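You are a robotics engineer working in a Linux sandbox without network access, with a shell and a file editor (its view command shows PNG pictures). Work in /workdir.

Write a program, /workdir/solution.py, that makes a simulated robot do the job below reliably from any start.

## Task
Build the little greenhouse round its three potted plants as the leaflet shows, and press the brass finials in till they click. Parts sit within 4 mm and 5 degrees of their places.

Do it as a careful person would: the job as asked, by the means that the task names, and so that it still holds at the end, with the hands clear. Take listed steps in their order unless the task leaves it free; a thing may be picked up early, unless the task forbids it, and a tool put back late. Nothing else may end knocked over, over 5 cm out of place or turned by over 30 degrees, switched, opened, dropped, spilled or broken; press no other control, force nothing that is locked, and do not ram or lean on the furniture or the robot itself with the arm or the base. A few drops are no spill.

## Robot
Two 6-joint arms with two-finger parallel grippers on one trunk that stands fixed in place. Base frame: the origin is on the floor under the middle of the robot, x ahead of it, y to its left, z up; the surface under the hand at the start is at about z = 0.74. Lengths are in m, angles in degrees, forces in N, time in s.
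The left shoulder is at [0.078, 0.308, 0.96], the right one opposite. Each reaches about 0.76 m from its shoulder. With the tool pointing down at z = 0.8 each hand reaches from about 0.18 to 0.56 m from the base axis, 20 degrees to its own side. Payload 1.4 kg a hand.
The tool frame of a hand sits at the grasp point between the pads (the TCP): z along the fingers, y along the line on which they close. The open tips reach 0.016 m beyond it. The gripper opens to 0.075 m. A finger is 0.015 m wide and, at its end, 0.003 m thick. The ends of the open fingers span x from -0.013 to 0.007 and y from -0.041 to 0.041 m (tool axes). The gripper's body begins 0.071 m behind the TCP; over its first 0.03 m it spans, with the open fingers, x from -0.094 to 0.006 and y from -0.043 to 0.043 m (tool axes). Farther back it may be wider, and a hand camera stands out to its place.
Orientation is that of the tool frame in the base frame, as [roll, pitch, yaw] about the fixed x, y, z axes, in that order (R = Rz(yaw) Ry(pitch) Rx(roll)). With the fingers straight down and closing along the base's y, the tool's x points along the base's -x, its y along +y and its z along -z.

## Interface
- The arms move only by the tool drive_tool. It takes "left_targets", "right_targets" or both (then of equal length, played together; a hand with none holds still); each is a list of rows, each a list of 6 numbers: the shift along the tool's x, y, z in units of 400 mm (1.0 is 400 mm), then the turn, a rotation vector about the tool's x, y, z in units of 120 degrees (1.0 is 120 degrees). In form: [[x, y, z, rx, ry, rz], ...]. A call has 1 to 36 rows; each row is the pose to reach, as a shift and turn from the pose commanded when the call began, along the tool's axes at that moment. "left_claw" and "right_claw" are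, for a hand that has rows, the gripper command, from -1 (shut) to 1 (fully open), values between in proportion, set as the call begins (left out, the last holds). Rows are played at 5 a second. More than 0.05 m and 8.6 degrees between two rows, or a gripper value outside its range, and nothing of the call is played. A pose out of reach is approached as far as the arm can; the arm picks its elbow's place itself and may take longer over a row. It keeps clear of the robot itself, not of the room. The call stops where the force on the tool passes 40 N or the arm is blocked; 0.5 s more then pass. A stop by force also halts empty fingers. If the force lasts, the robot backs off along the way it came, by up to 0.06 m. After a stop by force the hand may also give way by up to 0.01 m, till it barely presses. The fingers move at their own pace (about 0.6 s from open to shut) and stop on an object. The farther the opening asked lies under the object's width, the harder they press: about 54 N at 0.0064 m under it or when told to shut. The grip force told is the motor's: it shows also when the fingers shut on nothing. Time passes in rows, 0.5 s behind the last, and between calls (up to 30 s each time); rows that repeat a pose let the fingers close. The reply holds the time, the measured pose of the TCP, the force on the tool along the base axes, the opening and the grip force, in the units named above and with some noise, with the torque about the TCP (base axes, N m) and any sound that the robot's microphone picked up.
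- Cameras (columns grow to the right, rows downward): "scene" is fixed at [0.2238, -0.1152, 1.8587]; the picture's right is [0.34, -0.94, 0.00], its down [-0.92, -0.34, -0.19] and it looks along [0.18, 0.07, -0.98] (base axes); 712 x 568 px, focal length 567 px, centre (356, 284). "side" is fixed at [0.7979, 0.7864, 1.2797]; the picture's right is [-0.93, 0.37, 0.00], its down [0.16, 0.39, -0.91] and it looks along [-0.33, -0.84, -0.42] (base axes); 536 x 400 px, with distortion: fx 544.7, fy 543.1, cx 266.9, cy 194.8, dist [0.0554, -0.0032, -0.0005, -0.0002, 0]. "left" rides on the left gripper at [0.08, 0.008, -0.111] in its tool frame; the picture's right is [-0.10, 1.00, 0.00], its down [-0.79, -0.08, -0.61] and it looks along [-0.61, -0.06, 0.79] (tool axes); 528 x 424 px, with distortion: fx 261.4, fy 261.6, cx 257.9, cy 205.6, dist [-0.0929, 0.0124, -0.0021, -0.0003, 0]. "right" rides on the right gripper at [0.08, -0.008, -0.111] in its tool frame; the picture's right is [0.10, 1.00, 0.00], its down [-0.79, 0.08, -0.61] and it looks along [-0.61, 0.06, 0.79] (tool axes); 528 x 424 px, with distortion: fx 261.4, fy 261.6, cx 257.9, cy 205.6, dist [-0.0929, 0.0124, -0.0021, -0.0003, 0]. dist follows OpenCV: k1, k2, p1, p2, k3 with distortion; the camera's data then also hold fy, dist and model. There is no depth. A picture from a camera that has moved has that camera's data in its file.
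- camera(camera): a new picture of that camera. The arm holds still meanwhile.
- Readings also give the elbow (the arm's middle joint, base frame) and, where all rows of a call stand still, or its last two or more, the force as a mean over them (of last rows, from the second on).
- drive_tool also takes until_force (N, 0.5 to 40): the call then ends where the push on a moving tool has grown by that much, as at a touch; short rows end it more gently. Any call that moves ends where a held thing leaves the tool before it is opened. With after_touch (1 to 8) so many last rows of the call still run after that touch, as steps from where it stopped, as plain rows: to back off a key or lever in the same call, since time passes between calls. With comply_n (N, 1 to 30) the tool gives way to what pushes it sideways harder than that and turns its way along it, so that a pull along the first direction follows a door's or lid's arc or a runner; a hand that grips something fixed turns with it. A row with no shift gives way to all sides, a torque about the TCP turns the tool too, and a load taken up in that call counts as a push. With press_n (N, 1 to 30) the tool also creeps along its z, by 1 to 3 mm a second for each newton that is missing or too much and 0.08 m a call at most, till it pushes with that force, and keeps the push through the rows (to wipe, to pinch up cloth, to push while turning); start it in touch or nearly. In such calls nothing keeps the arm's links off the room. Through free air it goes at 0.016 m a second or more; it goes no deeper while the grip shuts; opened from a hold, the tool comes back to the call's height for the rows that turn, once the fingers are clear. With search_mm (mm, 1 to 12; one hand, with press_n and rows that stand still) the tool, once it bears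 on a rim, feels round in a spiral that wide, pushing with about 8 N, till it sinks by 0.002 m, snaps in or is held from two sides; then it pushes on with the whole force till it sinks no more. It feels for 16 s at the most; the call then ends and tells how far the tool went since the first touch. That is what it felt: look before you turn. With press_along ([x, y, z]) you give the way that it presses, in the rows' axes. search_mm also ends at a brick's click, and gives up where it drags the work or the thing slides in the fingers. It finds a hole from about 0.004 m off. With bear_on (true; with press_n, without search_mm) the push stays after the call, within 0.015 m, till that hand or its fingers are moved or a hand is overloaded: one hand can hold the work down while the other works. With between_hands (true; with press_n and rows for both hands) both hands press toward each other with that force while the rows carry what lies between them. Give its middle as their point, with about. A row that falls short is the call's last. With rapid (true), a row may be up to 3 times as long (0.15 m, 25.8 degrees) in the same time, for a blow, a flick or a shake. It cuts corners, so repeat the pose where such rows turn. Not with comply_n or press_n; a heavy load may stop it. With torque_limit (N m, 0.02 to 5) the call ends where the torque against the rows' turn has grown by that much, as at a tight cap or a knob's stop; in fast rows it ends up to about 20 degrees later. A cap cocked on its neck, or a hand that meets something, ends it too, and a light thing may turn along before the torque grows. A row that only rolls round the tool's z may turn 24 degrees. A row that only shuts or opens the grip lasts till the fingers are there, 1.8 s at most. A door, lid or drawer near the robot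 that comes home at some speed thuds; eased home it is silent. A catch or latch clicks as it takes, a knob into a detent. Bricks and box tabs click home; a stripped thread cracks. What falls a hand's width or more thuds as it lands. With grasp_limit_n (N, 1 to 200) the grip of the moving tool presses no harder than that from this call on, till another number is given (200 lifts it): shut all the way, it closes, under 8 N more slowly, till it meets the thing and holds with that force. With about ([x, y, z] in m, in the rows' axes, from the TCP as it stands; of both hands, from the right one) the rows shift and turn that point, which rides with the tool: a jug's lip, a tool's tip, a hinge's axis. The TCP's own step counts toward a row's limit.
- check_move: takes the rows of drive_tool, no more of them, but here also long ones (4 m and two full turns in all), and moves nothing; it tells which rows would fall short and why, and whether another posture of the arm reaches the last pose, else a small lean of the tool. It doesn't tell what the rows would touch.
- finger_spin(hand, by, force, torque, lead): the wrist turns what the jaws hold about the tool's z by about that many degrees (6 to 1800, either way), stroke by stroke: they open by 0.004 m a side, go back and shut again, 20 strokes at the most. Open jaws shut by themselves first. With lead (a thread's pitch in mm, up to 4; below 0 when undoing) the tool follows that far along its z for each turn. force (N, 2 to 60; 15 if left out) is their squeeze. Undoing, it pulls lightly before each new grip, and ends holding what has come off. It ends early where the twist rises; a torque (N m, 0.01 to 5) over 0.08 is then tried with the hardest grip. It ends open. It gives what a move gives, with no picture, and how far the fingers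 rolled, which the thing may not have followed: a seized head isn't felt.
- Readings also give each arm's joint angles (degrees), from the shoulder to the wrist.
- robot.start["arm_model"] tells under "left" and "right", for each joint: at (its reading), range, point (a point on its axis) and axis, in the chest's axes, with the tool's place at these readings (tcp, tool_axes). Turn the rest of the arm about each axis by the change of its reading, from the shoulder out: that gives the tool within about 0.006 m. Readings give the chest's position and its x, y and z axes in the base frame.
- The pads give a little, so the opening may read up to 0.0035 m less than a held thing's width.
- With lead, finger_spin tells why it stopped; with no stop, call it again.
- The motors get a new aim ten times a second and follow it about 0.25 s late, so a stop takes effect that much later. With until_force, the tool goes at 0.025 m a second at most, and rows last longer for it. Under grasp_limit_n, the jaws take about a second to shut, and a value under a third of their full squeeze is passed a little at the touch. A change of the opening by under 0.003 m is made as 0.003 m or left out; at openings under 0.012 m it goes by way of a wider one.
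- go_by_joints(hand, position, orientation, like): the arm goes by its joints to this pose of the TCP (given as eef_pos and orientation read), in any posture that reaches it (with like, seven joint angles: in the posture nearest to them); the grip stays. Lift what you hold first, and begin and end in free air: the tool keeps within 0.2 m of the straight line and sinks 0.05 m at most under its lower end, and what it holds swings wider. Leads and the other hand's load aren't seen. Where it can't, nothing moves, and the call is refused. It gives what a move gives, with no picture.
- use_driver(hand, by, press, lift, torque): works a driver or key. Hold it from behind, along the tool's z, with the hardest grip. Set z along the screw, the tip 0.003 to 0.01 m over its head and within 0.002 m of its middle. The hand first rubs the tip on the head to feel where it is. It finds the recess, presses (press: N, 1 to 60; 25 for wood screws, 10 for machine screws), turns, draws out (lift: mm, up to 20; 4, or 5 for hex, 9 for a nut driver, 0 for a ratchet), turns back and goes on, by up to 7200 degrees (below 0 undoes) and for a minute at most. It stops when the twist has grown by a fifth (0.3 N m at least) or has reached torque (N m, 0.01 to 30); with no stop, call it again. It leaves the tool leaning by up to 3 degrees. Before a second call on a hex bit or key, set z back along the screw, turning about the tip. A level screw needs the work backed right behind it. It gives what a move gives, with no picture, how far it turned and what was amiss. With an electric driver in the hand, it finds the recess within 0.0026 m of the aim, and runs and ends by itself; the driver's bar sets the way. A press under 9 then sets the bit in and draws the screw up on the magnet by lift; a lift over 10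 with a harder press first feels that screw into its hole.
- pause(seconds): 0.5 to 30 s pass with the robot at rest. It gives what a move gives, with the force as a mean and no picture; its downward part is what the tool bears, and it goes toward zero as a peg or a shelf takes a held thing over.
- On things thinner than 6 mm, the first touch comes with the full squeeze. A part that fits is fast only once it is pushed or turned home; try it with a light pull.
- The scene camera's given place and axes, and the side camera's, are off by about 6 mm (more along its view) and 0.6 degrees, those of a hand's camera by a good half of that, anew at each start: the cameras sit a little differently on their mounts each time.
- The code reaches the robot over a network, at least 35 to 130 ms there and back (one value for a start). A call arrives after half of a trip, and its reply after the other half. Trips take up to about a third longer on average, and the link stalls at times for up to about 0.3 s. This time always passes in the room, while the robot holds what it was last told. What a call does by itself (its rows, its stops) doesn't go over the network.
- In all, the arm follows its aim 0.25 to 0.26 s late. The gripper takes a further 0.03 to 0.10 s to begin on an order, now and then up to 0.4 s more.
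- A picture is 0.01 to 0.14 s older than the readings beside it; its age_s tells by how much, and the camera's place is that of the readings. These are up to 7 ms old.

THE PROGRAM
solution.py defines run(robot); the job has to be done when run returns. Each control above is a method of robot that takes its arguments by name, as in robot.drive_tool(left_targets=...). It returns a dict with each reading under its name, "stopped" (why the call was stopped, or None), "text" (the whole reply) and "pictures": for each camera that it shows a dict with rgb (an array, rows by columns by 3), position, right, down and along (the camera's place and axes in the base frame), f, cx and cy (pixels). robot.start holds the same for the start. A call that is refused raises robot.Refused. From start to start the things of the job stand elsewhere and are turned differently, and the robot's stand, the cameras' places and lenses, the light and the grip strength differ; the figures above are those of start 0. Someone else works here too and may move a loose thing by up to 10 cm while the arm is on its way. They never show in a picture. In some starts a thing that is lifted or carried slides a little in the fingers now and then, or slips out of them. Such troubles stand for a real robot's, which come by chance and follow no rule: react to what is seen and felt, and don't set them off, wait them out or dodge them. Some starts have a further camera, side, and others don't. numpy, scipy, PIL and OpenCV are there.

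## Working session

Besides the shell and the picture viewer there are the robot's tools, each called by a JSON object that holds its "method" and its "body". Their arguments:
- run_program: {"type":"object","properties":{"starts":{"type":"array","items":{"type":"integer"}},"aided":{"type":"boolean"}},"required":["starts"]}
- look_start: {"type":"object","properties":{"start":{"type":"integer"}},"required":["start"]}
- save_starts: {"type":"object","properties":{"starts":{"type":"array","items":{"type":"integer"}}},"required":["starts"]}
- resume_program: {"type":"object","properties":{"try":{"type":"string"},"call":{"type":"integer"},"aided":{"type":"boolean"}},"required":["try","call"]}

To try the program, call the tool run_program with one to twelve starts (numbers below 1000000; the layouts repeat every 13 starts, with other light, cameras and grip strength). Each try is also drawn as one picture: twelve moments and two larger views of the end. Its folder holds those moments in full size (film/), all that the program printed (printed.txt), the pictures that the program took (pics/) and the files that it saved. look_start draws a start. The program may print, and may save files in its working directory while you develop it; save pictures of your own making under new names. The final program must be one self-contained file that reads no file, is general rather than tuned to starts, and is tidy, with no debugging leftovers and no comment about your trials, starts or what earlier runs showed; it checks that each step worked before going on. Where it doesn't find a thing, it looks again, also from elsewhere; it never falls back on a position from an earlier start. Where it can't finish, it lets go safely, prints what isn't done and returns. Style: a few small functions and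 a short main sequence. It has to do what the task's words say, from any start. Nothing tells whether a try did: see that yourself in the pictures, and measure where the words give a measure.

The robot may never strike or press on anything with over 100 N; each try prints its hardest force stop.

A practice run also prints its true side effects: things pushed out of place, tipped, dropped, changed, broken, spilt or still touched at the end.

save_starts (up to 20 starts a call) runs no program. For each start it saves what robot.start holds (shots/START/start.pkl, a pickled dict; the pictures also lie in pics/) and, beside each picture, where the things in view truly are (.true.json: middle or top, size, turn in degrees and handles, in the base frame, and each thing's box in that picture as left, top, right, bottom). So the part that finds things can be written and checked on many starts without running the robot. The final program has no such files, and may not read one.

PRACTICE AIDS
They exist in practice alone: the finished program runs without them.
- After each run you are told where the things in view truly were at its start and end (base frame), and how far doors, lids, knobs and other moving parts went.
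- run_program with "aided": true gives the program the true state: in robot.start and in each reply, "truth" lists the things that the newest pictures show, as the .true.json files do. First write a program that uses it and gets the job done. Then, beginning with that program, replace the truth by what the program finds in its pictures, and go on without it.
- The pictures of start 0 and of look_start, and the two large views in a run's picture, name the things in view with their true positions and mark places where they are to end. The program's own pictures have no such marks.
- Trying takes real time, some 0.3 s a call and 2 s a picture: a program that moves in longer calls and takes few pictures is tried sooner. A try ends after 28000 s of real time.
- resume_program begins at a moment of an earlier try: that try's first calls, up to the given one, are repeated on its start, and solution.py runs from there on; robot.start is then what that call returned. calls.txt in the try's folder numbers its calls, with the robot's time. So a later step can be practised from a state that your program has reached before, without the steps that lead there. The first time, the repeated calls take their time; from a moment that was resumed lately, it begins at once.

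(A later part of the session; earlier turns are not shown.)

```bash
cd /workdir; sed -n 1,330p src/h_work.py
```

```text
# ---------------------------------------------------------------- taking, passing and setting parts

HOVER = 0.007


def raised(T, height):
    return pose(height * Z) @ T


def held_grip(arm):
    return Grips(inv(arm.held.local)[None], np.array([arm.held.width]), np.zeros(1))


def attach(arm, part, grip):
    """Hang a part on the hand that has shut on it. The pads centre it and turn it square."""
    slip = twist_of(inv(arm.body.pose) @ part.pose @ grip.poses[0]) * (1, 0, 1, 0, 1, 0)
    part.put(arm.body, nudge(slip) @ inv(grip.poses[0]), doubt(1.2, 1.5))
    arm.held, part.width, part.home, part.plain = part, grip.widths[0], None, 0.0


def straddle(shop, part, grip):
    """A grip set off a little where a finger would come close to what is beside the part. For a finial, which the pads
    turn square, it may also be turned and opened less."""
    T, count = part.pose @ grip.poses[0], 5 if part.tiny else 1
    shift, yaw, less = np.array(list(itertools.product(range(-5, 6), (0, -8, 8, -16, 16)[:count], (0, 2.5, 5)[:count]))).T
    poses = pose(apply(T, PADS), turn(Z, yaw)) @ pose(-apply(T, PADS)) @ T @ pose(np.outer(shift / 1000, Y))
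    gaps = 1000 * clearance(hand_balls(raised(poses, 0.003), grip.opening() - less / 1000), shop.standing(but=part), 0.004)
    slack = 500 * grip.spread + 2.5 - less / 2 - np.abs(shift) - np.abs(yaw) / 10
    i = (np.minimum(gaps, slack) + 0.2 * slack).argmax()
    return Grips(inv(part.pose) @ poses[i:i + 1], grip.widths, grip.costs, grip.spread - less[i] / 1000)


def last_halt(shop, part, grip, way):
    """How far short of a grip the fingers can still be lined up without catching on what stands beside the part."""
    distances = mm(12, 18, 24)
    poses = pose(distances[:, None, None] * way) @ part.pose @ grip.poses[0] @ pose(mm((0, -6, 0), (0, 0, 0), (0, 6, 0)))
    return distances[(clearance(hand_balls(poses, grip.opening()[0]), shop.standing(but=part)).min(1) > 0.003).argmax()]


def reach_round(shop, arm, part, grip, way, eyes, halt=0.012):
    """Bring the open fingers round a part, looking again at each stage."""
    target = lambda distance: pose(distance * way) @ part.pose @ grip.poses[0]

    def approach(distance, pace):
        if arm.room(arm.ik(target(distance))) < 0 or not arm.line(target(distance), pace):
            raise Trouble(f"the {part.name} is out of reach")

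    for distance in (STANDOFF, halt):
        for _ in range(2):
            approach(distance, 0.01)
            if not shop.look(eyes, part) and part.due > 25 and distance == STANDOFF and part.hangs_on(shop.mat):
                raise Trouble(f"the {part.name} no longer shows")
            if norm(arm.misses(target(distance), PADS))[0] < 0.004:
                break
    arm.settle(target(halt), PADS, (max(grip.spread / 2 - 0.0048, 0.0012), 0.004, 0.06), 6)
    approach(0, 0.004)
    arm.settle(target(0), PADS, (0.0012, 0.0018, 0.035))
    if norm(arm.misses(target(0), PADS))[0] > 0.004:
        part.inspected = False
        raise Trouble(f"the fingers do not get round the {part.name}")


def shut(shop, arm, grip):
    """Shut the fingers. If what they meet is not as wide as it should be, open them again and say False."""
    width = grip.widths[0]
    arm.grip(0.0)
    if max(width - 0.004, 0.0009) < arm.opening < width + 0.003:
        return True
    arm.grip(max(grip.opening()[0], min(arm.opening + 0.01, OPEN)))
    shop.draw_off(arm)
    return False


def lift(shop, arm, start):
    """Draw the held part straight up from a tool pose. If it jams in its rack, set it back rather than drag the rack along."""
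    part, T, aside = arm.held, highest(shop, arm, start, (0.05, 0.04, 0.032)), 0 * Z
    for _ in range(3):
        arm.follow(arm.ik(pose(aside + np.linspace(0 * Z, (T - start)[:3, 3], 8)) @ start))
        miss = arm.misses(T, PADS)[0]
        if miss[2] < (0.024 if part.name in LOOSE else 0.014):
            return
        aside = aside + miss * (1, 1, 0)
    arm.line(start, 0.005, free=False)
    let_go(shop, arm)
    part.unsettle(5, 4)
    raise Trouble(f"the {part.name} is stuck")


def take(shop, part, arm, grip, way):
    """Pick a part up, unless it turns out to lie so differently that the grip has to be chosen anew."""
    opening, before = grip.opening()[0], part.pose
    starts = arm.ik(pose(np.array([[0.03], [0.015], [0]]) * unit(way + Z) + STANDOFF * way) @ part.pose @ grip.poses[0])
    gaps = np.where(arm.room(starts) > 2, shop.gaps(arm, starts, opening, shop.standing()), -1)
    shop.go(arm, starts[np.minimum(gaps, 0.015).argmax()], opening)
    if not (shop.look([arm], part) or shop.look([arm], part)):
        shop.forget(part)
        raise Trouble(f"the {part.name} is not where it was seen")
    if norm(apply(part.pose, part.kind.feet) - apply(before, part.kind.feet)).max() > (0.005 if part.tiny else 0.008):
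        return
    fitted = straddle(shop, part, grip)
    if fitted.spread < grip.spread:
        arm.grip(fitted.opening()[0])
    reach_round(shop, arm, part, fitted, way, [arm], last_halt(shop, part, fitted, way))
    start = arm.body.pose
    if not shut(shop, arm, fitted):
        shop.forget(part)
        raise Trouble(f"the fingers have missed the {part.name}")
    attach(arm, part, grip)
    lift(shop, arm, start)


def let_go(shop, arm):
    part, arm.held = arm.held, None
    arm.relax()
    arm.grip(min(part.width + 0.011, OPEN))
    part.put(shop.mat, inv(shop.mat.pose) @ part.pose, doubt(1.5, 2))
    shop.draw_off(arm)


def fitting_pose(shop, part, goal, depth, height):
    """The pose of a part at some height over its goal on the base, moved as the parts that take it are moved from their places."""
    mates = [p for p in shop.parts if p.home is not None and p.name not in POTS]
    feet, shifts = apply(raised(goal, height), part.kind.feet), []
    for foot, entry in zip(feet, apply(raised(goal, depth), part.kind.feet)):
        gaps = [m.shape.distance(apply(inv(m.home), entry))[0] for m in mates]
        mate = mates[np.argmin(gaps)] if min(gaps, default=1) < 0.012 else None
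        shifts.append(apply(mate.local @ inv(mate.home), foot)[0] - foot if mate else 0 * foot)
    middle, shifts = feet.mean(0), np.array(shifts)
    levers = np.cross(np.eye(3), (feet - middle)[:, None]).transpose(0, 2, 1).reshape(-1, 3)
    tilt = np.linalg.solve(levers.T @ levers + 1e-4 * np.eye(3), levers.T @ shifts.ravel())
    return shop.base.pose @ pose(middle + shifts.mean(0), rot(tilt)) @ pose(-middle) @ raised(goal, height)


def clicked(shop, part):
    return part.name == "finial" and ("snap" in shop.heard or "click" in shop.heard)


def height_left(arm, T, feet):
    return -arm.misses(T, feet)[:, 2].min()


def astray(arm, T, feet):
    return norm(arm.misses(T, feet)[:, :2]).max()


def sink(arm, T, feet, within, force, caught=0):
    """Lower the held part to a tool pose in short moves. Where it catches, bear on it with a sway, up to this force."""
    least = height_left(arm, T, feet)
    while (left := height_left(arm, T, feet)) > within and caught <= (3 if force else 1) and astray(arm, T, feet) < 0.008:
        step = min(left, 0.003 if caught else 0.008)
        if caught < 2:
            arm.follow(arm.straight(raised(T, left - step - 0.001 - 0.002 * caught), 0.004), free=False)
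        else:
            arm.push(force * (caught - 1) / 2, feet, 0.3)
            arm.relax()
        caught = caught + 1 if least - height_left(arm, T, feet) < step / 3 else 0
        least = min(least, height_left(arm, T, feet))
    return left <= within


def see_held(shop, eyes, part):
    """Look at the held part. Gives how far from their supposed places over the base its feet turn out to be."""
    feet = lambda: apply(inv(shop.base.pose) @ part.pose, part.kind.feet)
    before = feet()
    if not (shop.look(eyes, part) or shop.look(eyes, part)):
        raise Trouble(f"the {part.name} does not show in the hand")
    return norm((feet() - before) * (1, 1, 0.5)).max()


def rise(arm, T):
    """Take the held part straight up to the height of a tool pose."""
    arm.line(raised(arm.body.pose, max(arm.misses(T, arm.held.feet())[:, 2].max(), 0)), 0.005, free=False)


def dip_in(shop, arm, eyes, tool, depth, aside):
    """Line the held part up over an opening and dip it in. False if it meets the rim."""
    part, bite = arm.held, min(depth, 0.005)
    within, sure = (part.kind.leeway, 0.003, 0.022), True
    for _ in range(4):
        feet, T = part.feet(), arm.over(pose(aside) @ tool(depth), HOVER)
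        if sure and worst(arm.amiss(T, feet, within)[0]) < 1.3:
            break
        near = norm(arm.misses(T, feet)).max() < 0.005
        if arm.settle(T, feet, within) and near and sure:
            break
        sure = see_held(shop, eyes, part) < 0.0015
    feet, T = part.feet(), tool(depth - bite)
    for more in (0, 0.002, 0.005, 0.009):
        if height_left(arm, T, feet) > bite / 2 and (not more or astray(arm, T, feet) < 0.004):
            arm.dip(more + height_left(arm, T, feet))
    return astray(arm, T, feet) < 0.004 and sink(arm, T, feet, bite / 2, part.kind.force, 2) and astray(arm, T, feet) < 0.004


def enter(shop, arm, eyes, tool, depth):
    """Get the held part started in its opening. Where it meets the rim, lift it and try a little aside."""
    part, bearing, spread = arm.held, shop.random.uniform(0, 360), 0.002 if arm.shunned else 0.001
    for attempt in range(5):
        aside = turn(Z, bearing + 120 * attempt) @ X * spread * (attempt > 1)
        if all(dip_in(shop, arm, eyes, tool, height, aside) for height in (depth, *part.kind.slots)):
            return True
        rise(arm, tool(depth + HOVER + 0.002))
        part.unsettle(1.5, 2)
        shop.jolt(1.5)
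        see_held(shop, eyes, part)
    return False


def lower(shop, arm, eyes, tool, height):
    """Bring a part that has entered its opening down to a height, and see that it has truly got there."""
    part = arm.held
    for _ in range(3):
        sink(arm, tool(height), part.feet(), 0.0012, part.kind.force)
        arm.relax()
        part.unsettle(1.5, 2)
        shop.jolt(1.5)
        shop.look(eyes, part)
        if astray(arm, tool(height), part.feet()) > 0.004:
            return False
        if height_left(arm, tool(height), part.feet()) < 0.0025:
            return True
    return False


def guide_in(shop, arm, eyes, tool, depth, drop):
    """Take the held part from over its opening to where it is let go. A pane may turn in the fingers once it runs in its slots."""
    slots = arm.held.kind.slots
    if not enter(shop, arm, eyes, tool, depth):
        return False
    if slots:
        arm.grip(0.0, 15)
    return all(lower(shop, arm, eyes, tool, height) for height in [0.6 * top for top in slots] + [drop])


def highest(shop, arm, T, heights):
    """The tool pose raised by the first of these heights that the arm reaches with room to spare."""
    poses = raised(T, np.array(heights)[:, None])
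    q = arm.ik(poses)
    easy = (arm.room(q) > 2) & (shop.gaps(arm, q, arm.opening, shop.standing()) > 0.01)
    return poses[easy.argmax() if easy.any() else -1]


def post_watcher(shop, arm, tool, depth):
    """Bring the other hand's camera to where it adds most to the sight of the held part's feet. Gives the arms to look from."""
    part, other = arm.held, shop.other(arm)
    points = np.vstack([apply(tool(depth + h) @ part.local, part.kind.feet) for h in (0, 0.012)] + [apply(tool(depth) @ part.local, part.shape.middle)])
    ghosts = arm.bodies + [b for h in (0, depth / 2) for b in arm.ghost(tool(h))] + arm.ghost(tool(0) @ pose(-STANDOFF * Z))
    ghosts += [Body("load", part.shape, None, tool(h) @ part.local) for h in (depth / 2, depth + 0.02)]
    judge = lambda ways: 3 * np.log(shop.blur(arm, tool(depth + HOVER), ways))
    return [arm] + [other] * shop.watch(other, points, ghosts, judge=judge)


def set_in_place(shop, arm, depth, goal, drop):
    """Line the held part up over its place under both cameras, lower it in and let go."""
    part = arm.held
    tool = lambda height: fitting_pose(shop, part, goal, depth, height) @ inv(part.local)
    shop.go(arm, arm.ik(highest(shop, arm, tool(depth), (0.03, 0.022, 0.015))))
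    eyes, feet = post_watcher(shop, arm, tool, depth), part.feet()
    part.unsettle(2.5, 3.5)
    see_held(shop, eyes, part)
    if norm(part.feet() - feet).max() > 0.006:
        return
    if not (guide_in(shop, arm, eyes, tool, depth, drop) or clicked(shop, part)):
        rise(arm, tool(depth + 0.015))
        arm.grip(0.0)
        shop.jolt(3)
        raise Trouble(f"the {part.name} does not go in")
    let_go(shop, arm)
    part.put(shop.base, inv(shop.base.pose) @ fitting_pose(shop, part, goal, depth, 0), doubt(1.5, 1.5))
    shop.jolt(1.5)
    if not shop.look(eyes, part):
        shop.forget(part)
        raise Trouble(f"the {part.name} does not show at its place")


def set_down(shop, arm, spot):
    """Lay the held part on a free spot of the mat."""
    part = arm.held
    shop.go(arm, arm.ik(raised(spot, 0.025) @ inv(part.local)))
    part.unsettle(2.5, 3.5)
    shop.look([arm], part)
    T, middle = spot @ inv(part.local), apply(part.local, part.shape.middle)
    arm.line(raised(T, 0.006), free=False)
    sink(arm, T, middle, 0.001, 0)
    if height_left(arm, T, middle) > 0.007:
        arm.line(raised(T, 0.03), free=False)
        raise Trouble(f"something is in the way of laying the {part.name} down")
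    let_go(shop, arm)
    part.put(shop.mat, *lying(part.shape, *apply(part.local, part.shape.middle)[0, :2], (inv(shop.mat.pose) @ spot)[:3, :3]))


def meeting(shop, arm, plan, grip):
    """Joint angles at which an arm offers its part, and those from which the other comes to take it with this grip."""
    part, other = arm.held, shop.other(arm)
    meetings = plan.meetings(arm, 3000)
    takes = meetings @ part.local @ grip.poses[0]
    poses = [(arm, meetings), (arm, meetings @ pose(-0.05 * Z)), (other, takes), (other, takes @ pose(-0.05 * Z))]
    left = np.min([a.room(a.ik(T)) for a, T in poses], 0)
    costs = np.where(left > 4, 6 * norm(arm.ik(meetings) - arm.q) - np.minimum(left, 25) + 8 * arm.qualms(meetings), np.inf)
    costs += np.maximum(np.degrees(np.max([a.ik(T)[:, 2] for a, T in poses], 0)) - 25, 0)  # the robot holds a tightly folded arm back
    if part.name in POTS:
        costs += 200 * (1 - (meetings @ part.local)[:, 2, 2])
    for i in best_few(costs, 60):
        q = np.array([a.ik(T[i]) for a, T in poses])
        gaps = shop.gaps(arm, q[:2], arm.opening, shop.standing()), shop.gaps(other, q[2:], 0.03, shop.standing())
        if np.min(gaps) > 0.025 and shop.gaps(other, q[2:], 0.03, arm.ghost(meetings[i])).min() > 0.008:
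            return q[0], q[3]
    raise Trouble("the hands find no place to meet")


def hand_over(shop, arm, plan, grip):
    """Pass the held part to the other hand."""
    part, other = arm.held, shop.other(arm)
    offer, approach = meeting(shop, arm, plan, grip)
    shop.go(arm, offer)
    shop.go(other, approach, grip.opening()[0])
    part.unsettle(2.5, 3.5)
    shop.look([other, arm], part)
    reach_round(shop, other, part, grip, -other.body.pose[:3, 2], [other, arm])
    if not shut(shop, other, grip):
        raise Trouble(f"the {other.hand} hand has missed the {part.name}")
    opening, arm.held = min(part.width + 0.016, OPEN), None
    attach(other, part, grip)
    arm.grip(opening)
    arm.line(arm.body.pose @ pose(-0.05 * Z))
    shop.park(arm)


def clamps(ridge, finial):
```

```bash
cd /workdir; sed -n 330,600p src/h_work.py; cat src/i_main.py
```

```text
def clamps(ridge, finial):
    """Grips on the ridge with one finger under its end and the other over the finial that stands in it, and the way out."""
    end = np.sign(apply(inv(ridge.pose), finial.middle())[0, 1])
    yaw, dip, flip = np.array(list(itertools.product(np.arange(0, 360, 7.5), (4, 8, 12, 17), (-90, 90)))).T
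    R = turn(Z, yaw) @ turn(Y, 90 + dip) @ turn(Z, flip)
    edge = 1 / np.maximum(np.abs(np.cos(np.radians(yaw))) / 6, np.abs(np.sin(np.radians(yaw))) / 9)
    square = np.degrees(edge / 44)  # the dip at which the lower pad, on the ridge's edge, faces the finial's tip
    poses = pose(mm(0, 76.5 * end, 21.5), R) @ pose(np.outer(0.004 - TIP[0, 2] + dip / 10000, Z))
    ways = unit(end * Y - poses[:, :3, 2] * (1, 1, 0)) @ ridge.pose[:3, :3].T
    return Grips(poses, np.full(len(R), 0.045), ((dip - 0.8 * square) / 6) ** 2), ways


def clinch(shop, finial):
    """Press a finial home between the fingers. A push from above alone would tip the ridge, whose end overhangs."""
    ridge = next(p for p in shop.parts if p.name == "ridge")
    grips, ways = clamps(ridge, finial)
    passage = [ways * distance for distance in (0, 0.012, STANDOFF, 0.05)]
    costs = np.array([ease_along(arm, ridge.pose @ grips.poses, passage, grips.opening(), shop.standing(), np.zeros(len(grips)))
                      for arm in shop.arms]) + grips.costs
    if not np.isfinite(costs.min()):
        raise Trouble("neither hand can press the finial")
    side, i = np.unravel_index(costs.argmin(), costs.shape)
    arm, grip, way = shop.arms[side], grips[i], ways[i]
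    shop.go(arm, arm.ik(pose(0.05 * way) @ ridge.pose @ grip.poses[0]), grip.opening()[0])
    shop.look([arm], ridge)
    try:
        reach_round(shop, arm, ridge, grip, way, [arm])
        arm.relax()
        before = arm.body.pose
        for force in (30, 200):
            if not clicked(shop, finial):
                arm.grip(0.0, force)
        if height_left(arm, before, PADS) > 0.0008 or not clicked(shop, finial):
            arm.push(5, PADS)
        arm.relax()
        arm.grip(grip.opening()[0])
    finally:
        arm.line(pose(0.05 * way) @ ridge.pose @ grip.poses[0], 0.007)
    shop.jolt(1.5)
    if not clicked(shop, finial):
        if not shop.look([arm], finial):
            shop.forget(finial)
        raise Trouble("the finial has not clicked")


# ---------------------------------------------------------------- sliding the mat, so that the arms reach the far side of the kit

# A rack by which the mat is drawn, the point about which it then swings, and how near the rack may come to the robot.
HANDLE, PIVOT, NEAREST = mm(-105, 200, 3.5), mm(-35, -515, 0), 0.32


def lay_aside(shop):
    """Lay on the mat what a hand holds. True if both hands are empty already."""
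    if not (arm := shop.holder()):
        return True
    set_down(shop, arm, Plan(shop, arm.held, np.eye(4), 0).refuge(arm))


def handle_grip(shop, arm, goal):
    """The tool pose on the mat with which the fingers straddle the handle best, both here and with the mat at the goal."""
    yaw, lean = np.array(list(itertools.product((90, -90), (0, -12, 12, -24, 24)))).T
    poses = pose(HANDLE, turn(Z, yaw) @ turn(Y, 180 + lean)) @ pose(-TIP[0])
    costs = ease_along(arm, shop.mat.pose @ poses, [0.002 * Z, 0.03 * Z, 0.06 * Z], 0.036, shop.standing(), np.zeros(len(poses)))
    costs += ease_along(arm, goal @ poses, [0 * Z, 0.06 * Z], 0.036, [], np.zeros(len(poses))) + np.abs(lean) / 24
    house = [p for p in shop.parts if p.home is not None]
    for mat in (shop.mat.pose, goal):
        balls = carried(shop.mat.pose @ inv(mat), arm.balls(arm.ik(mat @ poses), 0.036)[0])
        costs += 150 * (0.04 - clearance(balls, house, 0.04))
    if not np.isfinite(costs.min()):
        raise Trouble("the mat can't be taken by its rack")
    return poses[costs.argmin()]


def drag(arm, goal):
    """Bring a hand that draws a load to a pose in short strokes, easing its weight and leaning in more till it yields."""
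    start, force = arm.body.pose, 6
    way = arm.misses(goal, TIP)[0] * (1, 1, 0)
    gone = lambda: -arm.misses(start, TIP)[0] @ unit(way)
    while (before := gone()) < norm(way) - 0.003 and force < 21:
        stroke = min(0.012, norm(way) - before)
        T = start @ nudge(twist_of(inv(start) @ goal) * (before + stroke) / norm(way))
        heading = unit(arm.misses(T, TIP)[0] * (1, 1, 0) + (0.024 - stroke) * unit(way))
        arm.line(T, 0.004, False, arm.torques(force * heading + 7 * Z, TIP))
        force += 2 * (gone() - before < stroke / 2) - (gone() - before > stroke + 0.003)


def lies_at(shop, goal):
    return norm(apply(goal, HANDLE) - apply(shop.mat.pose, HANDLE))[0] < 0.012


def slide(shop, goal):
    """Have one go at sliding the mat to a pose."""
    arm = shop.arms[0]
    grip = handle_grip(shop, arm, goal)
    T = shop.mat.pose @ grip
    shop.go(arm, arm.ik(raised(T, 0.06)), 0.036)
    try:
        for height in (0.025, 0.012, 0):
            shop.look([arm])
            arm.line(raised(T, height))
            arm.settle(raised(T, height), PADS, (0.002, 0.002 if height else 0.0015, 0.035), 6)
        arm.grip(0.0)
        if not 0.015 < arm.opening < 0.022:
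            raise Trouble("the fingers have missed the rack")
        held, goal = inv(arm.body.pose) @ shop.mat.pose, raised(goal, height_left(arm, T, TIP))
        try:
            drag(arm, goal @ grip)
            arm.relax()
        finally:
            (x, y, _), (ahead, aside, _) = apply(arm.body.pose @ held, HANDLE)[0], (arm.body.pose @ held)[:3, 0]
            shop.mat.put(None, pose((x, y, MAT_TOP), turn(Z, np.degrees(np.arctan2(aside, ahead)))) @ pose(-HANDLE * (1, 1, 0)))
    finally:
        arm.grip(0.036)
        arm.line(raised(arm.body.pose, 0.06))


def stands(shop):
    """The mat's pose as it lay at first, and drawn near."""
    home = pose(-0.007 * X) @ shop.room.pose
    swing = np.degrees(max(apply(home, HANDLE)[0, 0] - NEAREST, 0) / (HANDLE - PIVOT)[1])
    return home, home @ pose(PIVOT, turn(Z, swing)) @ pose(-PIVOT)


def move_mat(shop, goal):
    """Get the mat to a pose. Parts that it would sweep off the table are lifted onto it first."""
    def advance():
        if not lay_aside(shop):
            return False
        take_stock(shop)
        if lies_at(shop, goal):
            return True
        middles = {p: apply(p.local, p.shape.middle)[0] for p in shop.parts if p.parent is shop.mat}
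        beside = [p for p, middle in middles.items() if margin(middle) < 0.01 and middle[0] < 0.1]
        if beside and goal[0, 3] < shop.mat.pose[0, 3]:
            pick(shop, *Plan(shop, beside[0], np.eye(4), 0).easiest_grip())
        else:
            slide(shop, goal)

    return lies_at(shop, goal) or persist(shop, advance, 24)


# ---------------------------------------------------------------- the steps of the leaflet

def persist(shop, work, tries):
    """Repeat some work, whatever goes wrong in it, till it says that it is done."""
    for arm in shop.arms:
        arm.shunned.clear()
    for _ in range(tries):
        try:
            if work():
                return True
        except (Trouble, ValueError, IndexError) as trouble:
            print(f"A setback: {trouble}.")
            for arm in shop.arms:
                arm.shunned.append(arm.body.pose)
    return False


def pick(shop, cost, part, *first):
    if shop.holder():
        raise Trouble("a hand is not free")
    if not np.isfinite(cost):
        shop.forget(part)
        raise Trouble(f"no grip on the {part.name} will do")
    take(shop, part, *first)


def open_steps(shop):
    homes = [part.home[:3, 3] for part in shop.parts if part.home is not None]
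    return [step for step in STEPS if not any(norm(step[1][:3, 3] - home) < 0.001 for home in homes)]


class Step:
    """A step of the leaflet: a part of some name is to go to a place on the base."""

    def __init__(self, shop, name, place, depth):
        self.shop, self.name, self.place, self.depth = shop, name, place, depth / 1000
        self.searches = self.slides = 0

    def plan(self, part):
        return Plan(self.shop, part, self.place, self.depth)

    def best_pick(self):
        return min((self.plan(part).first_grip() for part in spare(self.shop, self.name)), key=lambda first: first[0])

    def best_stand(self):
        """Where the mat should lie: near for the posts and panes, and later where it is unless the step gets much easier."""
        mat, (home, near) = self.shop.mat, stands(self.shop)
        if self.name in POTS or self.name in ("post", "wide", "narrow"):
            return mat.local if self.name in POTS else near
        here, there, cost = mat.local, home if lies_at(self.shop, near) else near, self.best_pick()[0]
        if cost < SLIDING:
            return here
        mat.local = there
        try:
            return there if self.best_pick()[0] + SLIDING < cost else here
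        finally:
            mat.local = here

    def fetch(self):
        shop = self.shop
        take_stock(shop, self.name)
        if not spare(shop, self.name):
            self.searches += 1
            raise (Trouble if self.searches < 3 else GivingUp)(f"no {self.name} is in sight")
        if self.sitting():
            return
        if self.slides < 2 and not lies_at(shop, stand := self.best_stand()):
            self.slides += 1
            move_mat(shop, stand)
        pick(shop, *self.best_pick())

    def carry_on(self, arm):
        """Take the held part one stage nearer to its place."""
        plan = self.plan(arm.held)
        _, what, how = plan.onward(arm, held_grip(arm))[0]
        if what == "place":
            set_in_place(self.shop, arm, self.depth, *how)
        elif what == "pass":
            hand_over(self.shop, arm, plan, how)
        elif what or not arm.held.kind.slots:
            set_down(self.shop, arm, how if what else plan.refuge(arm))
        else:
            raise Trouble(f"no way on is found for the {self.name} pane")

    def sitting(self):
        """The part that has been seen to sit at the place, if there is one, and which way round it does."""
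        for part, goal in itertools.product(spare(self.shop, self.name), self.place @ KINDS[self.name].turns):
            if part.parent is self.shop.base and off_place(part, goal) < (0.008 if self.name == "finial" else 0.0036):
                return part, goal

    def advance(self):
        """Do the next thing that is called for. True once the part is built in, or an earlier step is open again."""
        if open_steps(self.shop)[0][1] is not self.place:
            return True
        if arm := self.shop.holder():
            self.carry_on(arm) if arm.held.name == self.name else lay_aside(self.shop)
        elif not self.sitting():
            self.fetch()
        if not self.sitting():
            return False
        part, goal = self.sitting()
        if self.name == "finial" and not clicked(self.shop, part):
            clinch(self.shop, part)
        part.home = goal
        return True

    def do(self):
        self.shop.berths[len(RACKED):], self.shop.heard = [(self.name, self.shop.base, self.place)], ""
        if not persist(self.shop, self.advance, 24):
            raise GivingUp(f"the {self.name} can't be built in")


def build(shop):
    """Take the steps in order, put the mat back, and make good what has come off meanwhile."""
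    for _ in range(len(STEPS) + 5):
        if not open_steps(shop):
            move_mat(shop, stands(shop)[0])
            persist(shop, lambda: take_stock(shop) or True, 3)
        if not open_steps(shop):
            return
        Step(shop, *open_steps(shop)[0]).do()


def stand_down(shop):
    """Lay down whatever is still held, put the mat back, and take the hands away."""
    if persist(shop, lambda: lay_aside(shop), 5) and not move_mat(shop, stands(shop)[0]):
        print("The mat is not back at its place.")
    persist(shop, lambda: shop.clear_away() or True, 4)


def run(robot):
    shop = Shop(robot)
    try:
        survey(shop)
        build(shop)
    except (Trouble, GivingUp) as reason:
        print(f"Stopped: {reason}.")
    finally:
        stand_down(shop)
        left = [name for name, _, _ in open_steps(shop)]
        print(f"Not built in: {', '.join(left)}." if left else "The greenhouse is built.")
```

```bash
cd /workdir; cat src/c_shapes.py | sed -n 1,220p; cat dev/q28.py; cat dev/q31.py; cat dev/pl.sh
```

```text
# ---------------------------------------------------------------- the kit: measures in mm, about the middle of the base on the mat

SQUARE, ROUND = rectangle(-1, 1, -1, 1), circle(0, 0, 1, 24)
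BOTH = (-1, 1)
CORNERS = [(46 * a, 80 * b) for a in BOTH for b in BOTH]
UPRIGHT, FLAT = np.eye(3), turn(Y, 90)
MAT_TOP, TABLE_DEPTH, ROOF_PITCH = 0.749, 0.009, 31.8


def mat_shape():
    outline = rectangle(-215, 145, -400, 400)
    racks = [block(10, 365, 220, 34, 0, 17, "wood"), block(-162.5, 365, 81, 30, 0, 9, "wood")]
    racks += [block(x + 4.95 * s, 225, 6, 70, 0, 16, "wood") for x in (110, 58, 6, -46) for s in BOTH]
    racks += [block(x + 6.35 * s, 225, 6, 80, 0, 10, "wood") for x in (-105, -165) for s in BOTH]
    return Shape([slab(outline, -0.1, 0, "mat"), slab(outline, -9, -0.1, "wood")] + racks)


def margin(points):
    """How far points in the frame of the mat lie within its edge."""
    return (mm(180, 400) - np.abs(points[..., :2] - mm(-35, 0))).min(-1)


def base_shape():
    holes = [block(x, y, 9, 9, 21, 21.05, "hole") for x, y in CORNERS]
    rings = [slab(circle(0, y, radius, 24), low, high, material) for y in (-48, 0, 48)
             for radius, low, high, material in ((21.6, 21, 22.6, "grey"), (16.5, 22.6, 22.65, "wood"))]
    return Shape([block(0, 0, 132, 200, 0, 21, "wood")] + holes + rings)


def pot_shape(colour, plant):
    return Shape(turned([(0, 15), (38, 21.2)], colour, ROUND) + [slab(ROUND * 18.7, 38, 38.05, "hole")]
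                 + turned([(38, 15), (50, 18), (59, 9)], plant, circle(0, 0, 1, 8)))


def post_shape():
    quarters = [block(5.35 * a, 5.35 * b, 7.3, 7.3, 16, 115.7, "white") for a in BOTH for b in BOTH]
    tenons = [(0, 3.2), (2, 4.6), (16, 4.6)], [(115.7, 4.6), (130, 4.6), (132, 3.2)]
    return Shape(quarters + [block(0, 0, 9.2, 9.2, 16, 115.7, "hole")] + [s for t in tenons for s in turned(t, "white", SQUARE)])


def pane_shape(width, mullions):
    sides = [block(0, s * (width - 6.4) / 2, 2.6, 6.4, 0, 99, "frame") for s in BOTH]
    rails = [block(0, 0, 2.6, width - 12.8, z, z + 4, "frame") for z in (0, 95)]
    return Shape(sides + rails + [block(0, y, 2.6, 2, 4, 95, "frame") for y in mullions] + [block(0, 0, 2.4, width, 0, 99, "glass")])


def eaves_shape():
    bars = [block(46 * s, 0, 24, 184, 0, 12, "white") for s in BOTH] + [block(0, 73.5 * s, 68, 37, 0, 12, "white") for s in BOTH]
    holes = [block(x, y, 10, 10, -0.05, 12.05, "hole") for x, y in CORNERS]
    return Shape(bars + holes + [block(0, 66 * s, 51, 6.2, 12, 12.05, "hole") for s in BOTH])


def gable_shape():
    solids = [block(0, 0, 6, 48, 0, 10, "white"), block(0, 0, 6, 13.6, 10, 44, "white"), slab(circle(0, 27, 7.5), -3.05, 3.05, "frame", 0)]
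    for s in BOTH:
        solids += [slab([(6.8 * s, 10), (61.5 * s, 10), (61.5 * s, 19.7), (6.8 * s, 53.6)], -3, 3, "white", 0),
                   block(0, 64.75 * s, 6, 6.5, 10, 24.6, "white")]
    return Shape(solids)


def ridge_shape():
    ends = [block(0, 77.5 * s, 12, 15, 0, 4, "white") for s in BOTH] + [block(0, 76 * s, 4.6, 4.6, 18, 18.05, "hole") for s in BOTH]
    return Shape([block(0, 0, 12, 170, 4, 18, "white"), block(0, 0, 12, 124, 0, 4, "white")] + ends)


def finial_shape():
    return Shape(turned([(0, 1.5), (1, 1.9), (8, 1.9), (8, 5.4), (9.5, 5.4), (11, 3), (15, 6), (23, 6), (27, 1.9), (34, 0.6)], "brass"))


def roof_shape():
    frame = [block(0, 78 * s, 58, 4, 0, 2.8, "frame") for s in BOTH] + [block(27 * s, 0, 4, 152, 0, 2.8, "frame") for s in BOTH]
    frame += [block(0, 26 * s, 50, 2, 0, 2.8, "frame") for s in BOTH]
    return Shape(frame + turned([(2.8, 4), (9, 4), (9, 6.1), (18, 6.1)], "brass") + [block(0, 0, 58, 160, 0, 2.6, "glass")])


def surroundings():
    """The table, the leaning leaflet and the things beside the mat, as far as the arms have to keep off them."""
    leaflet = slab([(155, -9), (450, -9), (450, 260), (330, 260)], -400, 340, "paper", 1)
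    neighbours = [slab(rectangle(-20, 500, 425, 900), -9, 45, "glass"), slab(rectangle(-20, 500, 530, 900), -9, 215, "glass")]
    return Shape([slab(rectangle(-260, 500, -408, 1200), -45, -9, "table"), leaflet] + neighbours)


TRUNK = Shape([slab(rectangle(-120, 158, -435, 435), 770, 868, "clutter"), block(0, 0, 150, 150, 0, 1700, "clutter")]
              + [slab(circle(60, 300 * s, 55, 8), 860, 1000, "clutter") for s in BOTH])


class Kind:
    """A sort of part: its shape, how many turns about its z leave it as it is, the points by which it meets its place,
    its pinches (point, closing axis, width, how far the tips go past the point, cost), and the attitudes in which it can lie."""

    def __init__(self, shape, turns, feet, pinches, rests, spacing=9, drops=(0,), leeway=0.7, force=5, slots=(), spread=18):
        self.rests, self.leeway, self.force, self.slots, self.spread = rests, leeway / 1000, force, slots, spread / 1000
        self.shape, self.turns = shape, pose(R=turn(Z, np.arange(turns) * 360 / turns))
        self.feet, self.pinches, self.drops = mm(*feet), pinches, mm(*drops)
        steps = [np.linspace(a, b, int((b - a) * 1000 / spacing) + 2) for a, b in zip(shape.low, shape.high)]
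        grid = np.array(list(itertools.product(*steps)))
        points = np.vstack([grid[shape.distance(grid) < 0.0005], shape.corners[::max(1, len(shape.corners) // 40)]])
        self.balls = np.c_[points, np.full(len(points), 0.002)]


def pane_kind(width, mullions):
    top = [((0, y, z), X, 3, 8, (y / 40) ** 2 + (z - 88) / 12) for y in np.arange(0, width / 2 - 10, 12) for z in (88, 95, 99)]
    side = [((0, width / 2 - 9, z), X, 3, 8, 1) for z in (30, 55, 80)]
    return Kind(pane_shape(width, mullions), 2, [(0, s * width / 2, 0) for s in BOTH], top + side, [FLAT], 14, (0, 9, 18), force=4, slots=(0.1,))


POTS = {"blue": "aloe", "red": "moss", "yellow": "houseleek"}
KINDS = {colour: Kind(pot_shape(colour, plant), 24, [(0, 0, 0)], [((0, 0, 33), Y, 41, 9, 0)], [UPRIGHT, turn(Y, 81)], leeway=1.2, force=2)
         for colour, plant in POTS.items()}
KINDS.update(
    post=Kind(post_shape(), 4, [(0, 0, 0)], [((0, 0, z), Y, 18, bite, abs(z - 80) / 70 + (13 - bite) / 5)
                                             for z in (35, 55, 75, 92, 106) for bite in (13, 8)], [FLAT], force=9),
    wide=pane_kind(150, (-25, 25)),
    narrow=pane_kind(82, (0,)),
    eaves=Kind(eaves_shape(), 2, [(x, y, 0) for x, y in CORNERS],
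               [((46, y, 7), X, 24, 5, abs(y) / 50) for y in (-36, -18, 0, 18, 36)]
               + [((x, 73.5, 7), Y, 37, 5, 0.4 + abs(x) / 50) for x in (-15, 0, 15)], [UPRIGHT], 12),
    gable=Kind(gable_shape(), 2, [(0, 24 * s, 0) for s in BOTH],
               [((0, y, z), X, 6, 9, y / 30) for y, z in ((0, 32), (12, 38), (26, 31), (45, 21))] + [((0, 0, 2), Y, 48, 3, 1)],
               [FLAT], leeway=0.4),
    ridge=Kind(ridge_shape(), 2, [(0, 66 * s, 0) for s in BOTH],
               [((0, y, 11), X, 12, 7, y / 45) for y in (0, 20, 45, 72)] + [((0, 25, 9), Z, 18, 5, 1)], [UPRIGHT, FLAT], leeway=0.5),
    finial=Kind(finial_shape(), 24, [(0, 0, 0)], [((0, 0, 19), Y, 12, 4, 0), ((0, 0, 0), Y, 4, 3.5, 4), ((0, 0, 17), Z, 34, 4, 12)],
                [FLAT], drops=(2,), leeway=0.4, force=0, spread=12),
    roof=Kind(roof_shape(), 2, [(29 * a, 66 * b, 0) for a in BOTH for b in BOTH],
              [((0, 0, 14), turn(Z, a) @ X, 12, 6, 0) for a in range(0, 180, 15)]
              + [((x, 71, 1.4), Z, 3, 8, 1.5) for x in (-12, 12)] + [((20, y, 1.4), Z, 3, 8, 1) for y in (-50, 50)], [UPRIGHT], 14, force=2))


def roof_place(side):
    slope = turn(Y, side * ROOF_PITCH)
    return pose(mm(61.2 * side, 0, 143) - slope @ mm(29 * side, 0, 0), slope)


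# The leaflet's steps in order: what goes where, and how far above its place a part comes free.
STEPS = [("red", pose(mm(0, 0, 21)), 4), ("blue", pose(mm(0, 48, 21)), 4), ("yellow", pose(mm(0, -48, 21)), 4)]
STEPS += [("post", pose(mm(x, y, 5)), 16) for x, y in ((46, -80), (-46, -80), (46, 80), (-46, 80))]
STEPS += [("wide", pose(mm(46 * s, 0, 21)), 116) for s in (1, -1)]
STEPS += [("narrow", pose(mm(0, 80 * s, 21), turn(Z, 90)), 116) for s in BOTH]
STEPS += [("eaves", pose(mm(0, 0, 121)), 16)]
STEPS += [("gable", pose(mm(0, 66 * s, 123), turn(Z, 90)), 10) for s in BOTH]
STEPS += [("ridge", pose(mm(0, 0, 163)), 14)]
STEPS += [("finial", pose(mm(0, 76 * s, 173)), 8) for s in BOTH]
STEPS += [("roof", roof_place(s), 8) for s in (1, -1)]

RACKED = [("post", mm(x, 365, 1)) for x in (-80, -20, 40, 100)]
RACKED += [(kind, mm(x, 225, 0)) for kind, xs in (("wide", (110, 58)), ("narrow", (6, -46)), ("gable", (-105, -165))) for x in xs]
LOOSE = ["eaves", "ridge", "roof", "roof", "red", "blue", "yellow", "finial", "finial"]

# ---------------------------------------------------------------- the hand and arm: what they hide and what they may touch

# Sections of a finger along the tool's z: its extent in x, and its inner and outer face beyond half the opening.
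FINGER = np.array([[16, -5.3, 5.2, 0, 2.7], [6, -14.5, 5.2, -0.1, 4.2], [-6, -25.8, 5.2, 0.5, 6.5], [-18, -36.5, 5.2, 1.2, 9.8],
                   [-30, -48.5, 5.2, 2, 15.3], [-42, -67, 5.2, 2.7, 20.4], [-52, -86, 5.2, 3.3, 24.1], [-62, -90, 5.2, 3.5, 27]])
OPEN, PADS, TIP = 0.075, mm((0, 0, 10)), mm((0, 0, 16))


def finger_balls():
    rows = []
    for z, count in ((14.6, 3), (8, 4), (0, 4), (-8, 5), (-18, 5), (-29, 5), (-41, 5), (-53, 6)):
        low, high, inner, outer = (np.interp(-z, -FINGER[:, 0], column) for column in FINGER.T[1:])
        radius = (outer - inner) / 2
        rows += [(x, inner + radius, z, radius) for x in np.linspace(low + radius, high - radius, count)]
    return np.array(rows) / 1000


FINGER_BALLS = finger_balls()
PALM_BALLS = np.array([(x, y, -76, 14) for x in (-81, -56, -32, -7) for y in (-34, -11, 11, 34)]
                      + [(-44, 0, z, 34) for z in (-110, -140)] + [(x, 0, -121, 10) for x in (5, 25, 45, 65)] + [(86, 0, -119, 21)]) / 1000
LINK_BALLS = {1: mm((0, 0, 130, 50), (0, 0, 200, 50), (0, 0, 264, 55)),
              2: mm((60, 0, 60, 48), (120, 0, 60, 42), (180, 0, 60, 42), (245, 0, 60, 45)),
              3: mm((40, 0, 45, 38), (74, 0, 50, 38), (74, 0, 0, 38))}


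def finger_shape(side):
    sections = [np.insert(rectangle(low, high, side * inner, side * outer), 2, z, 1) for z, low, high, inner, outer in FINGER]
    return Shape([(a, b, "finger") for a, b in zip(sections, sections[1:])])


FINGERS = [finger_shape(s) for s in BOTH]
PALM = Shape([block(-44, 0, 102, 96, -92, -60, "clutter"), slab(circle(-44, 0, 34, 8), -170, -92, "clutter"),
              block(30, 0, 90, 16, -129, -115, "clutter"), block(87, 0, 30, 40, -137, -116, "clutter")])
LINKS = {1: Shape([block(0, 0, 80, 90, 0, 300, "clutter")]), 2: Shape([block(125, 0, 320, 76, 20, 100, "clutter")]),
         3: Shape([block(55, 0, 110, 72, -36, 86, "clutter")])}
MOUNTS = {"left": pose(mm(80, 8, -111), rot(np.radians([-28.4, -31.35, 91.8]))),
          "right": pose(mm(80, -8, -111), rot(np.radians([-30.5, -27.7, 81.15])))}


def carried(T, balls):
    centres = apply(T, balls[..., :3])
    return np.concatenate([centres, np.broadcast_to(balls[..., 3:], centres.shape[:-1] + (1,))], -1)


def hand_balls(T, opening):
    """Balls (x, y, z, radius) that fill the hand at each of the tool poses."""
    finger = FINGER_BALLS + np.asarray(opening)[..., None, None] * (0, 0.5, 0, 0)
    return np.concatenate([carried(T, finger), carried(T, finger * (1, -1, 1, 1)), carried(T, PALM_BALLS)], -2)


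def hand_bodies(opening=OPEN):
    palm = Body("hand", PALM)
    return [palm] + [Body("finger", shape, palm, pose(s * opening / 2 * Y)) for s, shape in zip(BOTH, FINGERS)]


def clearance(balls, bodies, enough=0.03):
    """For each set of balls (sets x balls x 4), the least distance to the bodies, up to what is enough."""
    flat = balls.reshape(-1, 4)
    gaps = np.full(len(flat), enough)
    reach = flat[:, 3] + enough
    for body in bodies:
        T, shape = body.pose, body.shape
        middle, half = apply(T, shape.middle)[0], np.abs(T[:3, :3]) @ (shape.high - shape.middle)
        near = np.flatnonzero(np.abs(flat[:, 2] - middle[2]) < half[2] + reach)
        for axis in (1, 0):
            near = near[np.abs(flat[near, axis] - middle[axis]) < half[axis] + reach[near]]
        for some in np.array_split(near, len(near) // 20000 + 1) if len(near) else ():
            gaps[some] = np.minimum(gaps[some], shape.distance(apply(inv(T), flat[some, :3])) - flat[some, 3])
    return gaps.reshape(balls.shape[:-1]).min(-1)
"""finial colour fits on logged looks of a run: q28.py RUN from to"""
exec(open('/workdir/dev/rp.py').read().split("if __name__=='__main__':\n    run=")[0])
run=glob.glob('/workdir/runs/'+sys.argv[1]+'*')[0];a,b=map(int,sys.argv[2:4]);out=[];keep=None;tiles=[]
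for f in sorted(glob.glob(run+'/look*.pkl')):
    n=int(f[-8:-4])
    if not a<=n<=b: continue
    blob,hands,w,pics=pickle.load(open(f,'rb'));shop=Shop(Fake(1));restore(shop,blob)
    if w is None or not shop.parts[w].tiny: continue
    def prep(shop,part):
        if keep is not None and len(sys.argv)>4: part.local=keep
    _p=print;print=lambda *a,**k:None
    shop,views,part=replay(run,n,prep);print=_p;keep=part.local
    m=apply(part.local,mm(0,0,19))[0]*1000;e=unit(views[0].eye.pose[:3,3]-part.middle())@part.pose[:3,2]
    out.append(f'{n}:q{part.shown*100:.0f} {m[0]:.0f},{m[1]:.0f} y{np.degrees(np.arctan2(part.local[1,2],part.local[0,2])):.0f} e{e:.1f}')
print(' | '.join(out))
"""zoomed crops round the wanted part: q31.py RUN N...  (raw | overlay) for each view"""
exec(open('/workdir/dev/rp.py').read().split("if __name__=='__main__':\n    run=")[0])
run=glob.glob('/workdir/runs/'+sys.argv[1]+'*')[0];rows=[];S=260;R=float(os.environ.get('R',32))
for n in map(int,sys.argv[2:]):
    shop,views,part=replay(run,n);t=[]
    at=part.middle() if not os.environ.get('AT') else apply(shop.base.pose,mm(*eval(os.environ['AT'])))[0]
    for v in views:
        c=v.project(at[None])[0];h=int(R*v.focal[0]/1000/norm(at-v.eye.pose[:3,3]));k=S/2/h
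        M=np.array([[k,0,S/2-k*c[0]],[0,k,S/2-k*c[1]]]);im=cv2.warpAffine(np.ascontiguousarray(v.raw[...,::-1]),M,(S,S),flags=cv2.INTER_CUBIC);o2=im.copy()
        for o in outlines([v],shop.parts,shop.everything(),1.5):
            for u in o.pixels(): cv2.circle(o2,tuple((M@np.r_[u,1]).round().astype(int)),1,(255,0,255) if o.body is part else (255,128,0),-1)
        cv2.putText(im,str(n),(2,14),0,.5,(0,0,255),1);t+=[im,o2]
    rows.append(np.hstack(t+[0*t[0]]*(4-len(t))))
cv2.imwrite('/tmp/a.jpg',np.vstack(rows))
#!/bin/bash
# compact log: pl.sh RUN FROM TO
awk -v a=$2 -v b=$3 '{ if (match($0,/^\[[0-9]+\]/)) n=substr($0,2,RLENGTH-2)+0; if (n>=a && n<=b) print }' /workdir/runs/$1*/log.txt | sed -E 's/np\.(float64|int64)\(([^)]*)\)/\2/g; s/array//g; s/ +/ /g; s/\[ /[/g; s/ \]/]/g; s/-0\. /0 /g; s/0\. /0 /g; s/-?0\.\]/0]/g; s/ sd \[.*\]( BASE|$)/\1/; s/(look [lr]) \[([^ ]+ [^ ]+ [^ ]+) [^]]*\]/\1 [\2]/; s/\] ([lr]) \[([^ ]+ [^ ]+ [^ ]+) [^]]*\]/] \1 [\2]/' | cut -c1-200
```

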